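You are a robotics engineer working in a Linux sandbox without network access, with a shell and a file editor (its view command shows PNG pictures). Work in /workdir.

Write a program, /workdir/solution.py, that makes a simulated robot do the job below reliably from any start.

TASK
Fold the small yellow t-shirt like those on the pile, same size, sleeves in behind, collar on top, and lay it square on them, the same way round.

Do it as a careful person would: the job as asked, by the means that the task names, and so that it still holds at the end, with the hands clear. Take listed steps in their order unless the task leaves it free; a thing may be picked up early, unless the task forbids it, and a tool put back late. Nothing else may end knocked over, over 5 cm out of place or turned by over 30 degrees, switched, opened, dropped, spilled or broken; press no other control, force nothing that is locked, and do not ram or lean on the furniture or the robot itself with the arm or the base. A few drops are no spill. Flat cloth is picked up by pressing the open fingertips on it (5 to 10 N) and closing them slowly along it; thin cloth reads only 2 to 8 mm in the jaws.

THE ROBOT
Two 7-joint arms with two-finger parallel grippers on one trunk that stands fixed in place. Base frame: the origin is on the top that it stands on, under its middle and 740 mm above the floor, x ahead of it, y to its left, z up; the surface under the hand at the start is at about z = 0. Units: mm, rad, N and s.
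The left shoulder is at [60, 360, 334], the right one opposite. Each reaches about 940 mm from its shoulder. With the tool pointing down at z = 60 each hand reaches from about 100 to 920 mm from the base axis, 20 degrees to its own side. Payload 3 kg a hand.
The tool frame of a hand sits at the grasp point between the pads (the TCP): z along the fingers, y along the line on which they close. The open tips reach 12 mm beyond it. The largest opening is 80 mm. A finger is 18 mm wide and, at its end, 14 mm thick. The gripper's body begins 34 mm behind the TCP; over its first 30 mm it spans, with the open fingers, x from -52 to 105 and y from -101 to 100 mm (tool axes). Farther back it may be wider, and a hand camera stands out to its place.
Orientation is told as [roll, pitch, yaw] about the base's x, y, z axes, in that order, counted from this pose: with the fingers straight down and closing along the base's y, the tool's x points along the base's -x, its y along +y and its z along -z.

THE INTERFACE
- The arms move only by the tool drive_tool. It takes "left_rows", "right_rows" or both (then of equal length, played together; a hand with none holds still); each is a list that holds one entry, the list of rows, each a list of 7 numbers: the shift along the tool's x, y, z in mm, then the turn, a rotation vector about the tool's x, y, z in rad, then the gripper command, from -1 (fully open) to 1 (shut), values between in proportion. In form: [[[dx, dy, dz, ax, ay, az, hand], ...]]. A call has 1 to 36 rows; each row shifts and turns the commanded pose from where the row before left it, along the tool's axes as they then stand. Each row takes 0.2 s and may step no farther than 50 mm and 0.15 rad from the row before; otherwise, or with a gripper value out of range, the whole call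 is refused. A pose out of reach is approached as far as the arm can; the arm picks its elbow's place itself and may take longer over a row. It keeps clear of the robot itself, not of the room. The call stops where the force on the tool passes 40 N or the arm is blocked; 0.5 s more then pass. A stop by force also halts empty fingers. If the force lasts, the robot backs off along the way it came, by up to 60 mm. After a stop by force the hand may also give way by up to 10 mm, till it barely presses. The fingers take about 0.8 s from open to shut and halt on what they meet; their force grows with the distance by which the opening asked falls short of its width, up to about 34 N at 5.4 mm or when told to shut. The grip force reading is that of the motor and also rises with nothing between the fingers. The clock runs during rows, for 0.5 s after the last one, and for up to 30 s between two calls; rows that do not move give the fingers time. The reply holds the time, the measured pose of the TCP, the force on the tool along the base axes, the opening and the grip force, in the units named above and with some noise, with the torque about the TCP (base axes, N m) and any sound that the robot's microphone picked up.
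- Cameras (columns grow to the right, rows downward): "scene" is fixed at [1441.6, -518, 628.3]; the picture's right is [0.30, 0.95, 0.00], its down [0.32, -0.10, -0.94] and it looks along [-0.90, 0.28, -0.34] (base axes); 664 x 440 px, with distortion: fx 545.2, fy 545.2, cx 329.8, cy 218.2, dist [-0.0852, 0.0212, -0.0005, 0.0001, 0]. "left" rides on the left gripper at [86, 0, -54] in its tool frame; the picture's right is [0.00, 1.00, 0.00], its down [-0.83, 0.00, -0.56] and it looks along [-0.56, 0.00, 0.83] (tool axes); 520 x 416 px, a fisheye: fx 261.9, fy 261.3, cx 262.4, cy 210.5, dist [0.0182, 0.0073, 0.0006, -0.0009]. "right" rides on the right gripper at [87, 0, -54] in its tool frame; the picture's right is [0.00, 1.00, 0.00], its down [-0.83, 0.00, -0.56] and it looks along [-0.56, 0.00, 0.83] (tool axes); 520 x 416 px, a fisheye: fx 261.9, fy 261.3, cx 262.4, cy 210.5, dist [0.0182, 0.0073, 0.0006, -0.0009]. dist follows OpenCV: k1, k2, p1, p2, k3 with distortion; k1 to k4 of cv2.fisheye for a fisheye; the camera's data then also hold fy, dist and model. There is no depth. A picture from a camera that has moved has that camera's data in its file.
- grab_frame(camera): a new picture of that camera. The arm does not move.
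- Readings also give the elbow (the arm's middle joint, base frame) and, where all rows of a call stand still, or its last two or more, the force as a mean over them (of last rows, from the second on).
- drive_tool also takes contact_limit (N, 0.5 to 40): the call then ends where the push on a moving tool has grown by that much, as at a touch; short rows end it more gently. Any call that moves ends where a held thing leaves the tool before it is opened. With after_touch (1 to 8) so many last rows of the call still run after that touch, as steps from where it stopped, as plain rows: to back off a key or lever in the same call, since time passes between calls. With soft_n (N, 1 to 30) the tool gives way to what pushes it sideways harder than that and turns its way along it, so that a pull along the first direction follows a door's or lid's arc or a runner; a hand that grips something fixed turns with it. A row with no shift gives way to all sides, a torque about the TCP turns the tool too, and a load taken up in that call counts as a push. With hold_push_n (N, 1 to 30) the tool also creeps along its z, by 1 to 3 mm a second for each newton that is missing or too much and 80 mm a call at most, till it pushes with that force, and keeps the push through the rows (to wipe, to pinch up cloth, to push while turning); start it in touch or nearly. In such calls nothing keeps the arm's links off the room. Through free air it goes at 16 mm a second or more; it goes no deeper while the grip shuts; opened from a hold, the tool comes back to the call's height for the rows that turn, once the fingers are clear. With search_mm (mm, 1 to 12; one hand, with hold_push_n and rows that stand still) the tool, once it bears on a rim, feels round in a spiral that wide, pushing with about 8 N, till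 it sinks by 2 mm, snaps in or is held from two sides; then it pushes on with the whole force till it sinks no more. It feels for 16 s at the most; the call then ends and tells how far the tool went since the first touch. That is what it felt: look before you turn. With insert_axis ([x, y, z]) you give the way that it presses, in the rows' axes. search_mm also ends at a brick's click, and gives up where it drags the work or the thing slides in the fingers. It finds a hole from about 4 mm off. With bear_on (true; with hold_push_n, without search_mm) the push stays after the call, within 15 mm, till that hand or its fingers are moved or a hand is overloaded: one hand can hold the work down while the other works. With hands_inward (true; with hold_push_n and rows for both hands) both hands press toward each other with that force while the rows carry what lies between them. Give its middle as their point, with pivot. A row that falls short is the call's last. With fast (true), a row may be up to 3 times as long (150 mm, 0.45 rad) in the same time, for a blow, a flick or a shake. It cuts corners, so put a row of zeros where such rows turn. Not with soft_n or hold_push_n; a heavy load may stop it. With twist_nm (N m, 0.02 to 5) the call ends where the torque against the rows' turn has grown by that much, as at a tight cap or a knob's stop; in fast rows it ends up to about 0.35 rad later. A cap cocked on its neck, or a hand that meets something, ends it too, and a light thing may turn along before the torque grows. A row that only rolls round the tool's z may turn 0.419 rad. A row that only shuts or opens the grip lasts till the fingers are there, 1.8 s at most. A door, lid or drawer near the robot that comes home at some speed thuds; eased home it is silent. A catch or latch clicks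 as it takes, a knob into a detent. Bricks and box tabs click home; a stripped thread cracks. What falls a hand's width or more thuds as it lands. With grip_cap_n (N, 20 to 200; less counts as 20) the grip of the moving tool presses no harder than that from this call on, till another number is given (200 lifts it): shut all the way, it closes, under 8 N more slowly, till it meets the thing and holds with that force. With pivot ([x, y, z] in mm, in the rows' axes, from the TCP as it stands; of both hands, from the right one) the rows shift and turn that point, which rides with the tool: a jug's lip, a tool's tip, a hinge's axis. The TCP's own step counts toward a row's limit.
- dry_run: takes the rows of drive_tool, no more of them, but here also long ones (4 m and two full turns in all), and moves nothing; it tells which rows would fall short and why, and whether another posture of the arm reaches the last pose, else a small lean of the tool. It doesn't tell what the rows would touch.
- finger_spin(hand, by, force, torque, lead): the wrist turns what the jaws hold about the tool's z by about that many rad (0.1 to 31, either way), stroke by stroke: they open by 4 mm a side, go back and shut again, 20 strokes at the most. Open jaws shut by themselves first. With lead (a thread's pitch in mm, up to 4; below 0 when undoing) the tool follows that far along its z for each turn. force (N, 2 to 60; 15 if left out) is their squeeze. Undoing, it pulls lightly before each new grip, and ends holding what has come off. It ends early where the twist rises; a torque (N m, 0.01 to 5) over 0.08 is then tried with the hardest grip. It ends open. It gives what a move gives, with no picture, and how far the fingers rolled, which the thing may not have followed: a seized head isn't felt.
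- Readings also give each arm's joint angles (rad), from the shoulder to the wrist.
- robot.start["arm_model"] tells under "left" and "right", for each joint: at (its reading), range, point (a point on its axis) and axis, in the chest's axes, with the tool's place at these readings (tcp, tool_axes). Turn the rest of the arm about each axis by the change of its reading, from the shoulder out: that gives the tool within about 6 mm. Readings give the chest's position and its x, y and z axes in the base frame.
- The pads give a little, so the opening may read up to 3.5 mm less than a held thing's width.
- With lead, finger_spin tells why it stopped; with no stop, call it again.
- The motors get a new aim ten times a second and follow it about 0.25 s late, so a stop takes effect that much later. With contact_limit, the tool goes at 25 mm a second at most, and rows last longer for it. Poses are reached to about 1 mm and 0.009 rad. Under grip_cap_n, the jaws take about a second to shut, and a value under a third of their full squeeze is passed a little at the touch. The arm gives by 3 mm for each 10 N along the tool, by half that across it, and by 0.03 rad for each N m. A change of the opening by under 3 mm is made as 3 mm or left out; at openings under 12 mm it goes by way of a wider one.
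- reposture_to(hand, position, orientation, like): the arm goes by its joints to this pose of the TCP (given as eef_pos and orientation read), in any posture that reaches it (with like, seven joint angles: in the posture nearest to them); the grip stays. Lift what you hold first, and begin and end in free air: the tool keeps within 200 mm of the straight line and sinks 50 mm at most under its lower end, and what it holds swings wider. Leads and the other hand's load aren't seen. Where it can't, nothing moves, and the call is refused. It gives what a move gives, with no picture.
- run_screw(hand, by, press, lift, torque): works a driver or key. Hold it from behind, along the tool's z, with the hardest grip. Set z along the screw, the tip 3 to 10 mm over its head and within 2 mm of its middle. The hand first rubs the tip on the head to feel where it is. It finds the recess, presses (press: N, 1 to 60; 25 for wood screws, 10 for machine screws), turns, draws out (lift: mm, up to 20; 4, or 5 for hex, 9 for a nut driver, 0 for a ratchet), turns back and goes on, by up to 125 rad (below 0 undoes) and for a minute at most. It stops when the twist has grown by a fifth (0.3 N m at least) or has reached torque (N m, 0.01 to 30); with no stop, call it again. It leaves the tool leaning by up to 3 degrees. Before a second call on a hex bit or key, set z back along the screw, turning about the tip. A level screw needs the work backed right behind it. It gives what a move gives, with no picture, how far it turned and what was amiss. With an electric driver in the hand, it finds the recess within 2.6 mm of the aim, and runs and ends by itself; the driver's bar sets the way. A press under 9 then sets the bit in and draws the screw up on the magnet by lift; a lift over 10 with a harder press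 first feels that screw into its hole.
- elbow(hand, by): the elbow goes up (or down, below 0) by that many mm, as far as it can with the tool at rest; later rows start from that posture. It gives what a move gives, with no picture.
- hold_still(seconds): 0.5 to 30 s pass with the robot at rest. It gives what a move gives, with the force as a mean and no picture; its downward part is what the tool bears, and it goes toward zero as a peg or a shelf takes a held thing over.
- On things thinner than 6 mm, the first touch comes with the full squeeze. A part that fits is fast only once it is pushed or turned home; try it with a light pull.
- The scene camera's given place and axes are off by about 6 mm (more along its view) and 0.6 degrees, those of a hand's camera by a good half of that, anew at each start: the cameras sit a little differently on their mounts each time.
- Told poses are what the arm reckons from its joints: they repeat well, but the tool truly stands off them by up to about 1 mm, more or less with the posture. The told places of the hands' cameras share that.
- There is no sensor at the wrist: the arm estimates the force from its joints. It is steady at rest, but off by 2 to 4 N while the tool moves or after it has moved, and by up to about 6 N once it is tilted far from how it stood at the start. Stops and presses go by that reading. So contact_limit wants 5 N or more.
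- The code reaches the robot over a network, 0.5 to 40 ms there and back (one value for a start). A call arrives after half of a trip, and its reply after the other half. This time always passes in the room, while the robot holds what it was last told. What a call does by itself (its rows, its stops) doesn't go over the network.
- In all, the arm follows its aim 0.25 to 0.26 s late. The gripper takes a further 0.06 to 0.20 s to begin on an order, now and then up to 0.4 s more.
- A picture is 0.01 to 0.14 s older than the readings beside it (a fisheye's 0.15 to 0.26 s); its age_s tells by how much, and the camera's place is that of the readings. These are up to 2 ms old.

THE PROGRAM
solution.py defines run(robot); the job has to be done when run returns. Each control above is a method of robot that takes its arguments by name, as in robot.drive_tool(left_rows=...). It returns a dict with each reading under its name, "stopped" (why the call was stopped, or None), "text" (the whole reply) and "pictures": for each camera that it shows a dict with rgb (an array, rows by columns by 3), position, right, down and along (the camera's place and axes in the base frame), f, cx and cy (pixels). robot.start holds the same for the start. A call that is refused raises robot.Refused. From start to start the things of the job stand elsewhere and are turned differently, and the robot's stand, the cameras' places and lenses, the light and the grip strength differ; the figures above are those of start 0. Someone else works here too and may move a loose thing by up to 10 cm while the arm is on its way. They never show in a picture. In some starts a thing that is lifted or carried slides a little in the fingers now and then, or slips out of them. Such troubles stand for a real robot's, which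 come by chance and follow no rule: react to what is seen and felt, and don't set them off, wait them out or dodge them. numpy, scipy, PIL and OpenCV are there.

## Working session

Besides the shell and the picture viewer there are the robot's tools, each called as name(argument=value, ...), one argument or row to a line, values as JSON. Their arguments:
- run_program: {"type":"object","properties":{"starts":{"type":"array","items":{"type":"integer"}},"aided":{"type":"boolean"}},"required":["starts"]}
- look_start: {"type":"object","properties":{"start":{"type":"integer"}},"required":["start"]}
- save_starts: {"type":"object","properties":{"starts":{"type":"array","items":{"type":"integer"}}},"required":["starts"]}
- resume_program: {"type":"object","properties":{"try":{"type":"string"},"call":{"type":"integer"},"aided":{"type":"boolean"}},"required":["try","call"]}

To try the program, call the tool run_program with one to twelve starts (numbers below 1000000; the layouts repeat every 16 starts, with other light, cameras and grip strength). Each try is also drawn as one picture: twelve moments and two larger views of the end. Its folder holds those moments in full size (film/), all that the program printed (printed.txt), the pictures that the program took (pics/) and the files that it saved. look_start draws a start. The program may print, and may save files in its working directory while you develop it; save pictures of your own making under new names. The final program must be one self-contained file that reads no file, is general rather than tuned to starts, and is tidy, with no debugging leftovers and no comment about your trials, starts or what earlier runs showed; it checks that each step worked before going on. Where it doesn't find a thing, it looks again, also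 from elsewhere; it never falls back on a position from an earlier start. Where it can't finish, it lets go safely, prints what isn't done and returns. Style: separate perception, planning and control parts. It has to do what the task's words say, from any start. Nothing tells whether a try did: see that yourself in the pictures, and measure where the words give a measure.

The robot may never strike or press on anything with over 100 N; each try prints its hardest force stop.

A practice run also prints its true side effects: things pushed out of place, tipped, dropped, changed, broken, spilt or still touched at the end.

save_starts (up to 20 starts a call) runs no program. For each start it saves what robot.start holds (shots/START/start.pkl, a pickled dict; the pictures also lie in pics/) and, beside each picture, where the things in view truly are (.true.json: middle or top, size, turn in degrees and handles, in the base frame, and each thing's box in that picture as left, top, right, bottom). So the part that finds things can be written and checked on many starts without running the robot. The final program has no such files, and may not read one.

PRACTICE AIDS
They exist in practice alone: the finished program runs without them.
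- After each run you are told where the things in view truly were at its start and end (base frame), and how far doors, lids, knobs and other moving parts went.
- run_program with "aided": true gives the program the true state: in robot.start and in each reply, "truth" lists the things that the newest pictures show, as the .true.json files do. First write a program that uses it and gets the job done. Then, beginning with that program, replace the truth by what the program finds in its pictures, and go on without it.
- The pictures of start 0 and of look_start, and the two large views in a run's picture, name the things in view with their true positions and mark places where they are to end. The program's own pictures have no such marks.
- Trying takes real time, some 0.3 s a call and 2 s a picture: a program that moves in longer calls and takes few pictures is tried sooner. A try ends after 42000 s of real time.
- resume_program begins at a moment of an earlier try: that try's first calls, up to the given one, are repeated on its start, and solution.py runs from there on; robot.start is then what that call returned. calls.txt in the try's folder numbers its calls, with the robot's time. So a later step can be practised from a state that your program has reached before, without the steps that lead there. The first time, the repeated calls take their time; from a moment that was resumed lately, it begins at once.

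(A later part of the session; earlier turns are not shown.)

```bash
cd /workdir && cat sim/cloth.py
```

```text
"""A stand-in cloth (position-based, small steps) for trying out strategies offline."""
import os
import numpy as np, cv2
from scipy.spatial import Delaunay
from jit import array, kernel, macro

LAYERS = int(os.environ.get('LAYERS', 2))
STEP = float(os.environ.get('STEP', 23))
HALF = [(0, 0), (155, 0), (152, 244), (188, 236), (239, 306), (148, 380), (52, 418), (28, 406), (0, 403)]
OPEN_EDGE = {0, 3, 6, 7}


def build():
    pts, opens = [], []
    for k, (a, b) in enumerate(zip(HALF[:-1], HALF[1:])):
        a, b = np.array(a, float), np.array(b, float)
        n = max(1, int(round(np.linalg.norm(b - a) / STEP)))
        for i in range(n):
            pts.append(a + (b - a) * i / n); opens.append(k in OPEN_EDGE and (i > 0 or k == 0 or k - 1 in OPEN_EDGE))
    pts.append(np.array(HALF[-1], float)); opens.append(True)
    ring = np.array(pts + [p * [-1, 1] for p in pts[-2:0:-1]]); opens = np.array(opens + opens[-2:0:-1])
    poly = ring.astype(np.float32).reshape(-1, 1, 2)
    rng = np.random.default_rng(1); inner = []
    for r, u in enumerate(np.arange(STEP * .87, 415, STEP * .87)):
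        for v in np.arange(-12, 13) * STEP + (r % 2) * STEP / 2:
            if cv2.pointPolygonTest(poly, (float(v), float(u)), True) > STEP * .55: inner.append((v, u))
    uv = np.vstack([ring, inner]); nb = len(ring)
    for it in range(6):
        tri = Delaunay(uv).simplices
        tri = tri[[cv2.pointPolygonTest(poly, tuple(map(float, c)), True) > 1.5 for c in uv[tri].mean(1)]]
        acc, cnt = np.zeros_like(uv), np.zeros(len(uv))
        for i in range(3):
            np.add.at(acc, tri[:, i], uv[tri].mean(1)); np.add.at(cnt, tri[:, i], 1)
        if it < 5: uv[nb:] = (acc / np.maximum(cnt, 1)[:, None])[nb:]
    a, b, c = (uv[tri[:, i]] for i in range(3))
    flip = (b - a)[:, 0] * (c - a)[:, 1] - (b - a)[:, 1] * (c - a)[:, 0] < 0
    tri[flip] = tri[flip][:, ::-1]
    side = np.zeros(len(uv)); tside = np.ones(len(tri))
    if LAYERS == 2:
        free = np.r_[opens, np.ones(len(uv) - nb, bool)]
        twin = np.arange(len(uv)); twin[free] = len(uv) + np.arange(free.sum())
        side = np.r_[free * 1., -np.ones(free.sum())]
        back = twin[tri][:, ::-1]; back = back[(back >= len(uv)).any(1)]
        uv = np.vstack([uv, uv[free]]); tside = np.r_[tside, -np.ones(len(back))]; tri = np.vstack([tri, back])
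    edges = {}
    for t, (a, b, c) in enumerate(tri):
        for i, j, k in ((a, b, c), (b, c, a), (c, a, b)): edges.setdefault((min(i, j), max(i, j)), []).append((k, tside[t]))
    bends, weights = [], []
    for (i, j), o in edges.items():
        for s in (1, -1):
            q = [k for k, f in o if f == s]
            if len(q) == 2:
                P = uv[[i, j, q[0], q[1]]]
                cot = lambda u, v: (u @ v) / abs(u[0] * v[1] - u[1] * v[0])
                e0, e1, e2, e3, e4 = P[1] - P[0], P[2] - P[0], P[3] - P[0], P[2] - P[1], P[3] - P[1]
                c1, c2, c3, c4 = cot(e0, e1), cot(e0, e2), cot(-e0, e3), cot(-e0, e4)
                area = (abs(e0[0] * e1[1] - e0[1] * e1[0]) + abs(e0[0] * e2[1] - e0[1] * e2[0])) / 2
                bends.append((i, j, q[0], q[1])); weights.append(np.array([c3 + c4, c1 + c2, -c1 - c3, -c2 - c4]) / np.sqrt(area))
    return uv, side, tri, tside, np.array(list(edges)), np.array(bends), np.array(weights)


UV, SIDE, TRIS, TSIDE, EDGES, BENDS, BWEIGHT = build()
NV, NT, NE, NB = len(UV), len(TRIS), len(EDGES), len(BENDS)
NE2, NB4, MAXC = 2 * NE, 4 * NB, 120000
X, P, V, GOAL = (array(n, 'v', NV) for n in ('X', 'P', 'V', 'GOAL'))
W = array('W', 'f', NV)
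E = array('E', 'i', NE2); E[:] = EDGES.ravel()
L = array('L', 'f', NE2); L[::2] = np.linalg.norm(UV[EDGES[:, 0]] - UV[EDGES[:, 1]], axis=1)
T = array('T', 'i', 3 * NT); T[:] = TRIS.ravel()
B = array('B', 'i', NB4); B[:] = BENDS.ravel()
BW = array('BW', 'f', NB4); BW[:] = BWEIGHT.ravel()
LO, HI = array('LO', 'v', NE + NT + NV), array('HI', 'v', NE + NT + NV)
ORD = array('ORD', 'i', NE + NT + NV); KLO = array('KLO', 'f', NE + NT + NV); KHI = array('KHI', 'f', NE + NT + NV)
SLO, SHI = array('SLO', 'v', NE + NT + NV), array('SHI', 'v', NE + NT + NV)
CVT, CEE = array('CVT', 'i', 2 * MAXC), array('CEE', 'i', 2 * MAXC)
MVT, MEE = array('MVT', 'i', NV * NT), array('MEE', 'i', NE * NE)
CI, CW, CN = array('CI', 'i', 4 * MAXC), array('CW', 'f', 4 * MAXC), array('CN', 'v', 4 * MAXC)
N = array('N', 'i', 16)            # 0 vt candidates, 1 ee candidates, 2 contacts, 3 stamp, 4 substeps left to the goal, 5 boxes
Q = array('Q', 'f', 16)            # 0 thickness, 1 mu cloth, 2 mu table, 3 bend, 4 air, 5 margin
BOXES = array('BOXES', 'v', 16)    # centre, half size, x axis, y axis
DT = 0.001
N[3] = 10
NTV = NT + NV


@macro
def near_vt():
    a = X[ia]
    e1 = X[ib] - a
    e2 = X[ic] - a
    r = X[iv] - a
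    n = cross(e1, e2)
    nn = 1.0 / (sq(n) + 1e-6)
    wb = dot(cross(r, e2), n) * nn
    wc = dot(cross(e1, r), n) * nn
    wa = 1.0 - wb - wc
    n = n * sqrt(nn)
    d = dot(r, n)
    inside = min(wa, min(wb, wc))


@macro
def near_ee():
    a = X[iv]
    e1 = X[ia] - a
    r = X[ib]
    e2 = X[ic] - r
    r = r - a
    n = cross(e1, e2)
    n2 = sq(n)
    nn = 1.0 / (n2 + 1e-6)
    wb = dot(cross(r, e2), n) * nn
    wc = dot(cross(r, e1), n) * nn
    n = n * sqrt(nn)
    d = -dot(r, n)
    inside = min(min(wb, 1.0 - wb), min(wc, 1.0 - wc))


@kernel
def boxes():
    m = Q[5] * 0.5
    for k in range(NE):
        a = X[E[2 * k]]
        b = X[E[2 * k + 1]]
        LO[k] = min(a, b) - m
        HI[k] = max(a, b) + m
    for k in range(NT):
        a = X[T[3 * k]]
        b = X[T[3 * k + 1]]
        c = X[T[3 * k + 2]]
        LO[k + NE] = min(min(a, b), c) - m
        HI[k + NE] = max(max(a, b), c) + m
    for k in range(NV):
        LO[k + (NE + NT)] = X[k] - m
        HI[k + (NE + NT)] = X[k] + m


@kernel
def broad():
    m = Q[5]
    c = 0
    for p in range(NE):
        lo = SLO[p]
        hi = SHI[p]
        far = KHI[p]
        for q in range(p + 1, NE):
            if KLO[q] > far:
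                break
            if top(max(lo - SHI[q], SLO[q] - hi)) > 0.0:
                continue
            k = ORD[p]
            l = ORD[q]
            if k > l:
                k = ORD[q]
                l = ORD[p]
            iv = E[2 * k]
            ia = E[2 * k + 1]
            ib = E[2 * l]
            ic = E[2 * l + 1]
            if iv == ib or iv == ic or ia == ib or ia == ic:
                continue
            near_ee()
            if abs(d) < m and inside > -0.4 and c < 2 * MAXC - 2:
                CEE[c] = k
                CEE[c + 1] = l
                c += 2
    N[1] = c
    c = 0
    for p in range(NE, NE + NTV):
        lo = SLO[p]
        hi = SHI[p]
        far = KHI[p]
        for q in range(p + 1, NE + NTV):
            if KLO[q] > far:
                break
            if top(max(lo - SHI[q], SLO[q] - hi)) > 0.0:
                continue
            k = ORD[p]
            iv = ORD[q]
            if k > iv:
                k = ORD[q]
                iv = ORD[p]
            if k >= NT or iv < NT:
                continue
            iv -= NT
            ia = T[3 * k]
            ib = T[3 * k + 1]
            ic = T[3 * k + 2]
            if iv == ia or iv == ib or iv == ic:
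                continue
            near_vt()
            if abs(d) < m and inside > -0.5 and c < 2 * MAXC - 2:
                CVT[c] = iv
                CVT[c + 1] = k
                c += 2
    N[0] = c


@macro
def remember():
    sg = 1
    if d < 0.0:
        sg = -1
    if old >= stamp - 1 and d > -give:
        sg = 1
    if old <= 1 - stamp and d < give:
        sg = -1


@kernel
def narrow():
    stamp = N[3] + 1
    N[3] = stamp
    give = Q[0] * 1.5 + 2.0
    reach = Q[0] + 3.5
    c = 0
    for p in range(0, N[0], 2):
        iv = CVT[p]
        k = CVT[p + 1]
        ia = T[3 * k]
        ib = T[3 * k + 1]
        ic = T[3 * k + 2]
        near_vt()
        if abs(d) > reach or inside < -0.15:
            continue
        k = iv * NT + k
        old = MVT[k]
        remember()
        MVT[k] = sg * stamp
        if inside > -0.03:
            CI[c] = iv
            CI[c + 1] = ia
            CI[c + 2] = ib
            CI[c + 3] = ic
            CW[c] = 1.0
            CW[c + 1] = -wa
            CW[c + 2] = -wb
            CW[c + 3] = -wc
            CN[c] = n * float(sg)
            c += 4
    for p in range(0, N[1], 2):
        k = CEE[p]
        l = CEE[p + 1]
        iv = E[2 * k]
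        ia = E[2 * k + 1]
        ib = E[2 * l]
        ic = E[2 * l + 1]
        near_ee()
        if abs(d) > reach or inside < -0.15 or n2 < 0.03 * sq(e1) * sq(e2):
            continue
        k = k * NE + l
        old = MEE[k]
        remember()
        MEE[k] = sg * stamp
        if inside > 0.0 and c < 4 * MAXC - 4:
            CI[c] = iv
            CI[c + 1] = ia
            CI[c + 2] = ib
            CI[c + 3] = ic
            CW[c] = 1.0 - wb
            CW[c + 1] = wb
            CW[c + 2] = wc - 1.0
            CW[c + 3] = -wc
            CN[c] = n * float(sg)
            c += 4
    N[2] = c


@macro
def stretch():
    i = E[k]
    j = E[k + 1]
    d = X[j] - X[i]
    wi = W[i]
    wj = W[j]
    a = 1.0 - L[k] / sqrt(sq(d) + 1e-6)
    d = d * (max(a, a * Q[7]) / (wi + wj + 1e-6))
    X[i] += d * wi
    X[j] -= d * wj


@kernel
def steps():
    h = Q[0]
    for s in range(4):
        left = float(N[4])
        N[4] = N[4] - 1
        for i in range(NV):
            P[i] = X[i]
            if W[i] > 0.0:
                X[i] += (V[i] * (1.0 - Q[4] * DT) - vec(0., 0., 9810.) * DT) * DT
            else:
                X[i] += (GOAL[i] - X[i]) / left
        for k in range(0, NB4, 4):
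            i = B[k]
            j = B[k + 1]
            l = B[k + 2]
            m = B[k + 3]
            a = BW[k]
            b = BW[k + 1]
            c = BW[k + 2]
            e = BW[k + 3]
            d = (X[i] * a + X[j] * b + X[l] * c + X[m] * e) * Q[3] + ((X[i] - P[i]) * a + (X[j] - P[j]) * b + (X[l] - P[l]) * c + (X[m] - P[m]) * e) * Q[6]
            X[i] -= d * (a * W[i])
            X[j] -= d * (b * W[j])
            X[l] -= d * (c * W[l])
            X[m] -= d * (e * W[m])
        for k in range(0, NE2, 2):
            stretch()
        for k in range(NE2 - 2, -1, -2):
            stretch()
        for k in range(0, N[2], 4):
            i = CI[k]
            j = CI[k + 1]
            l = CI[k + 2]
            m = CI[k + 3]
            a = CW[k]
            b = CW[k + 1]
            c = CW[k + 2]
            e = CW[k + 3]
            n = CN[k]
            r = X[i] * a + X[j] * b + X[l] * c + X[m] * e
            pen = h - dot(r, n)
            if pen > 0.0:
                pen = min(pen, 0.25)
                r -= P[i] * a + P[j] * b + P[l] * c + P[m] * e
                r -= n * dot(r, n)
                d = (n * pen - r * min(1.0, Q[1] * pen / sqrt(sq(r) + 1e-12))) / (a * a * W[i] + b * b * W[j] + c * c * W[l] + e * e * W[m] + 0.05)
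                X[i] += d * (a * W[i])
                X[j] += d * (b * W[j])
                X[l] += d * (c * W[l])
                X[m] += d * (e * W[m])
        for i in range(NV):
            x = X[i]
            if W[i] > 0.0:
                for k in range(0, N[5], 4):
                    r = x - BOXES[k]
                    half = BOXES[k + 1]
                    if r.z < half.z + h:
                        a = dot(r, BOXES[k + 2])
                        b = dot(r, BOXES[k + 3])
                        rad = Q[8]
                        c = max(abs(a) - half.x + rad, 0.0) / (a + 1e-9) * abs(a)
                        e = max(abs(b) - half.y + rad, 0.0) / (b + 1e-9) * abs(b)
                        n = BOXES[k + 2] * c + BOXES[k + 3] * e + vec(0., 0., 1.) * max(r.z - half.z + rad, 1e-3)
                        c = sqrt(sq(n))
                        pen = rad + h * 0.5 - c
                        if pen > 0.0:
                            n = n / c
                            pen = min(pen, 1.0)
                            r = x - P[i]
                            r -= n * dot(r, n)
                            x += n * pen - r * min(1.0, Q[2] * pen / sqrt(sq(r) + 1e-12))
                X[i] = x
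            V[i] = (x - P[i]) / DT


def material(bend_len=20., mu=0.5, table=0.7, air=2.0, thick=None, squeeze=0.01):
    Q[0] = thick or (2.0 if LAYERS == 2 else 4.0); Q[1] = mu; Q[2] = table; Q[4] = air; Q[5] = Q[0] + 7
    area = cv2.contourArea(np.array(HALF, np.float32)) * 2 * LAYERS / NV
    Q[3] = bend_len ** 3 * 9810 / area * DT * DT
    Q[6] = 0.6; Q[7] = squeeze; Q[8] = 14


def set_boxes(boxes):
    for k, (centre, half, yaw) in enumerate(boxes):
        BOXES[4 * k:4 * k + 4, :3] = [centre, half, (np.cos(yaw), np.sin(yaw), 0), (-np.sin(yaw), np.cos(yaw), 0)]
    N[5] = 4 * len(boxes)


def advance(blocks):
    """blocks of 20 ms; pinned points arrive at GOAL at the end"""
    N[4] = 20 * blocks
    for b in range(blocks):
        boxes()
        ax = int(np.argmax(np.ptp(X[:, :3], axis=0)))
        order = np.r_[np.argsort(LO[:NE, ax]), NE + np.argsort(LO[NE:, ax])]
        SLO[:], SHI[:] = LO[order], HI[order]; KLO[:], KHI[:] = SLO[:, ax], SHI[:, ax]
        order[NE:] -= NE; ORD[:] = order
        broad()
        for k in range(5):
            narrow(); steps()


def place(points):
    X[:] = 0; X[:, :3] = points; V[:] = 0; W[:] = 1; N[3] += 5


def flat(centre, yaw, up=1):
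    """yaw: heading of the collar"""
    u = np.array([np.cos(yaw), np.sin(yaw)]); v = np.array([u[1], -u[0]]) * up
    place(np.column_stack([centre + (UV[:, 1:] - 207) * u + UV[:, :1] * v, Q[0] * (0.5 if LAYERS == 1 else 1) + SIDE * up * Q[0] / 2 + 0.2]))


def vertex(v, u):
    return int(np.argmin(np.linalg.norm(UV - [v, u], axis=1) - 0.01 * SIDE))


KEYS = [vertex(-155, 0), vertex(155, 0), vertex(239, 306), vertex(-239, 306), vertex(0, 403)]
material(); set_boxes([((0, 0, -500), (3000, 3000, 500), 0)])

# ---- drawing
MAXPX = 850 * 440
SCR = array('SCR', 'v', NV); ZB = array('ZB', 'f', MAXPX); TID = array('TID', 'i', MAXPX); BARY = array('BARY', 'v', MAXPX); DIM = array('DIM', 'i', 2)


@kernel
def raster():
    for t in range(NT):
        a = SCR[T[3 * t]]
        b = SCR[T[3 * t + 1]]
        c = SCR[T[3 * t + 2]]
        lo = min(min(a, b), c)
        hi = max(max(a, b), c)
        if lo.z < 0.0:
            continue
        e1 = b - a
        e2 = c - a
        det = e1.x * e2.y - e1.y * e2.x
        if abs(det) < 1e-4:
            continue
        x0 = int(max(lo.x, 0.0))
        x1 = int(min(hi.x + 1.0, float(DIM[1])))
        y1 = int(min(hi.y + 1.0, float(DIM[0])))
        for y in range(int(max(lo.y, 0.0)), y1):
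            ry = float(y) - a.y
            for x in range(x0, x1):
                rx = float(x) - a.x
                wb = (rx * e2.y - ry * e2.x) / det
                wc = (e1.x * ry - e1.y * rx) / det
                if wb >= -0.001 and wc >= -0.001 and wb + wc <= 1.001:
                    z = a.z + wb * e1.z + wc * e2.z
                    p = y * DIM[1] + x
                    if z < ZB[p]:
                        ZB[p] = z
                        TID[p] = t
                        BARY[p] = vec(1., 0., 0.) * (1.0 - wb - wc) + vec(0., 1., 0.) * wb + vec(0., 0., 1.) * wc


TEX = np.zeros((2, 430, 480, 3), np.float32); TEX[:] = (200, 160, 45)
for cx, top_u in ((-24, 278), (0, 292), (24, 270)):
    cv2.fillConvexPoly(TEX[0], np.array([[240 + cx - 19, 218], [240 + cx + 19, 218], [240 + cx, top_u]]), (70, 115, 65))
cv2.circle(TEX[0], (240 + 30, 305), 15, (225, 220, 205), -1)


def draw(screen, eye, shape):
    """screen: (column, row, depth) of each vertex. Gives mask, colours and depths of the cloth's pixels."""
    n = shape[0] * shape[1]; SCR[:, :3] = screen; DIM[:] = shape; ZB[:n] = 1e9; raster()
    m = ZB[:n] < 1e9; t = TID[:n][m]; w = BARY[:n, :3][m]
    x = X[:, :3].astype(float); fn = np.cross(x[TRIS[:, 1]] - x[TRIS[:, 0]], x[TRIS[:, 2]] - x[TRIS[:, 0]]); fn /= np.linalg.norm(fn, axis=1)[:, None] + 1e-9
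    outer = ((eye - x[TRIS[:, 0]]) * fn).sum(1) > 0
    vn = np.zeros((NV, 3))
    for i in range(3): np.add.at(vn, TRIS[:, i], fn * TSIDE[:, None])
    vn /= np.linalg.norm(vn, axis=1)[:, None] + 1e-9
    pn = (vn[TRIS[t]] * w[:, :, None]).sum(1) * (TSIDE * np.where(outer, 1, -1))[t][:, None]
    uv = (UV[TRIS[t]] * w[:, :, None]).sum(1)
    col = TEX[np.where(outer[t] & (TSIDE[t] > 0), 0, 1), np.clip(uv[:, 1], 0, 429).astype(int), np.clip(uv[:, 0] + 240, 0, 479).astype(int)]
    depth = np.where(m, ZB[:n], 0).reshape(shape).astype(np.float32); mm = m.reshape(shape).astype(np.float32)
    soft = cv2.GaussianBlur(depth, (0, 0), 2.5) / (cv2.GaussianBlur(mm, (0, 0), 2.5) + 1e-6)
    dark = np.clip(1 - 0.09 * np.maximum(depth - soft, 0), 0.55, 1).ravel()[m]
    return m.reshape(shape), col * ((0.6 + 0.42 * np.clip(pn @ [0.3, 0.3, 0.9], 0, 1)) * dark)[:, None], ZB[:n][m].copy()


def top_view(centre=None, size=700, res=2.0, keys=True, view=0):
    x = X[:, :3].astype(float)
    if view: x = x[:, [2, 1, 0]] * [-1, 1, 1]
    c = (x.min(0) + x.max(0))[:2] / 2 if centre is None else np.array(centre); n = int(size / res)
    scr = np.column_stack([(x[:, 1] - c[1]) / res + n / 2, (x[:, 0] - c[0]) / res + n / 2, 2000 - x[:, 2]])
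    m, col, _ = draw(scr, np.array([1e5, 0, 0] if view else [0, 0, 1e5]), (n, n))
    im = np.zeros((n, n, 3), np.uint8); im[:] = (100, 125, 170); im[m] = col
    if keys:
        for k, name in zip(KEYS, ('H1', 'H2', 'S1', 'S2', 'N')):
            p = tuple(int(v) for v in scr[k, :2]); cv2.circle(im, p, 2, (0, 0, 0), -1); cv2.putText(im, name, p, 0, 0.4, (0, 0, 0), 1)
    return im


def sheet(ims, cols, labels=None, scale=1.0, out='/workdir/tmp/a.png'):
    ims = [cv2.resize(i, None, fx=scale, fy=scale, interpolation=cv2.INTER_AREA) for i in ims]
    h, w = max(i.shape[0] for i in ims), max(i.shape[1] for i in ims); S = np.zeros((-(-len(ims) // cols) * h, cols * w, 3), np.uint8)
    for n, i in enumerate(ims):
        r, c = divmod(n, cols); S[r * h:r * h + i.shape[0], c * w:c * w + i.shape[1]] = i
        if labels: cv2.putText(S, str(labels[n]), (c * w + 3, r * h + 13), 0, 0.42, (255, 255, 255), 1)
    cv2.imwrite(out, S[:, :, ::-1])


# ---- fingers
def layers_above(points):
    x = X[:, :3].astype(float); a, b, c = (x[TRIS[:, i]] for i in range(3))
    e1, e2 = b - a, c - a; det = e1[:, 0] * e2[:, 1] - e1[:, 1] * e2[:, 0] + 1e-9
    r = points[:, None] - a
    wb = (r[..., 0] * e2[:, 1] - r[..., 1] * e2[:, 0]) / det; wc = (e1[:, 0] * r[..., 1] - e1[:, 1] * r[..., 0]) / det
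    return ((wb > 0) & (wc > 0) & (wb + wc < 1) & (wb * e1[:, 2] + wc * e2[:, 2] > r[..., 2] + 0.3)).sum(1)


def layers_at(xy, floor=-5.):
    return int(layers_above(np.array([[xy[0], xy[1], floor]]))[0])


class Grip:
    """Cloth points pinned to a tool frame (columns: across, closing, along the fingers)."""
    def __init__(s): s.idx = np.zeros(0, int); s.local = np.zeros((0, 3)); s.layers = 0

    def take(s, pos, frame, gap, most=4):
        x = X[:, :3].astype(float); loc = (x - pos) @ frame
        near = np.flatnonzero((abs(loc[:, 0]) < 13) & (abs(loc[:, 1]) < gap / 2 + 3) & (W > 0) & (loc[:, 2] < 45) & (loc[:, 2] > -60))
        count = max(layers_at((pos + frame[:, 1] * k * gap / 2 + frame[:, 2] * 12)[:2]) for k in (-1, -.5, 0, .5, 1))
        if len(near) and count: near = near[layers_above(x[near]) < most]
        else: near = near[:0]
        s.idx, s.first = near, loc[near]; s.layers = min(count, most) if len(near) else 0
        s.last = s.first.copy()
        if len(near):
            c = s.first[:, 1]; depth = layers_above(x[near]); mid = (c.max() + c.min()) / 2; half = np.ptp(c) / 2
            s.last[:, 1] = np.clip((c - mid) * .25, -1, 1) * (1 + (s.layers - 1 - np.minimum(depth, s.layers - 1)) * 2.0)
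            s.last[:, 2] = 10.5 - np.maximum(half - abs(c - mid), 0) * 0.85 - (s.layers - 1 - np.minimum(depth, s.layers - 1)) * 2.0
        W[near] = 0; s.local = s.first.copy()

    def shut(s, share):
        s.local = s.first + (s.last - s.first) * [share, share, np.sqrt(share)]

    def aim(s, pos, frame):
        GOAL[s.idx, :3] = pos + s.local @ frame.T

    def drop(s):
        W[s.idx] = 1; s.idx = s.idx[:0]; s.local = s.local[:0]; s.layers = 0

    def where(s):
        return UV[s.idx].mean(0) if len(s.idx) else None


def strain():
    return (np.linalg.norm(X[EDGES[:, 0], :3] - X[EDGES[:, 1], :3], axis=1) / L[::2] - 1)


def crumple(rng, centre=(330, -100)):
    flat(np.array([0., 0.]), rng.uniform(0, 6.3), rng.choice([-1, 1]))
    k = rng.integers(NV); idx = np.flatnonzero(np.linalg.norm(UV - UV[k], axis=1) < 18); W[idx] = 0; GOAL[:] = X
    GOAL[idx, 2] += 520; advance(70); advance(15)
    for n in range(4):
        GOAL[idx, :3] += np.r_[rng.normal(0, 35, 2), -115]; advance(22)
    W[:] = 1; advance(50)
    X[:, :2] += np.array(centre) - (X[:, :2].min(0) + X[:, :2].max(0)) / 2; V[:] = 0
```

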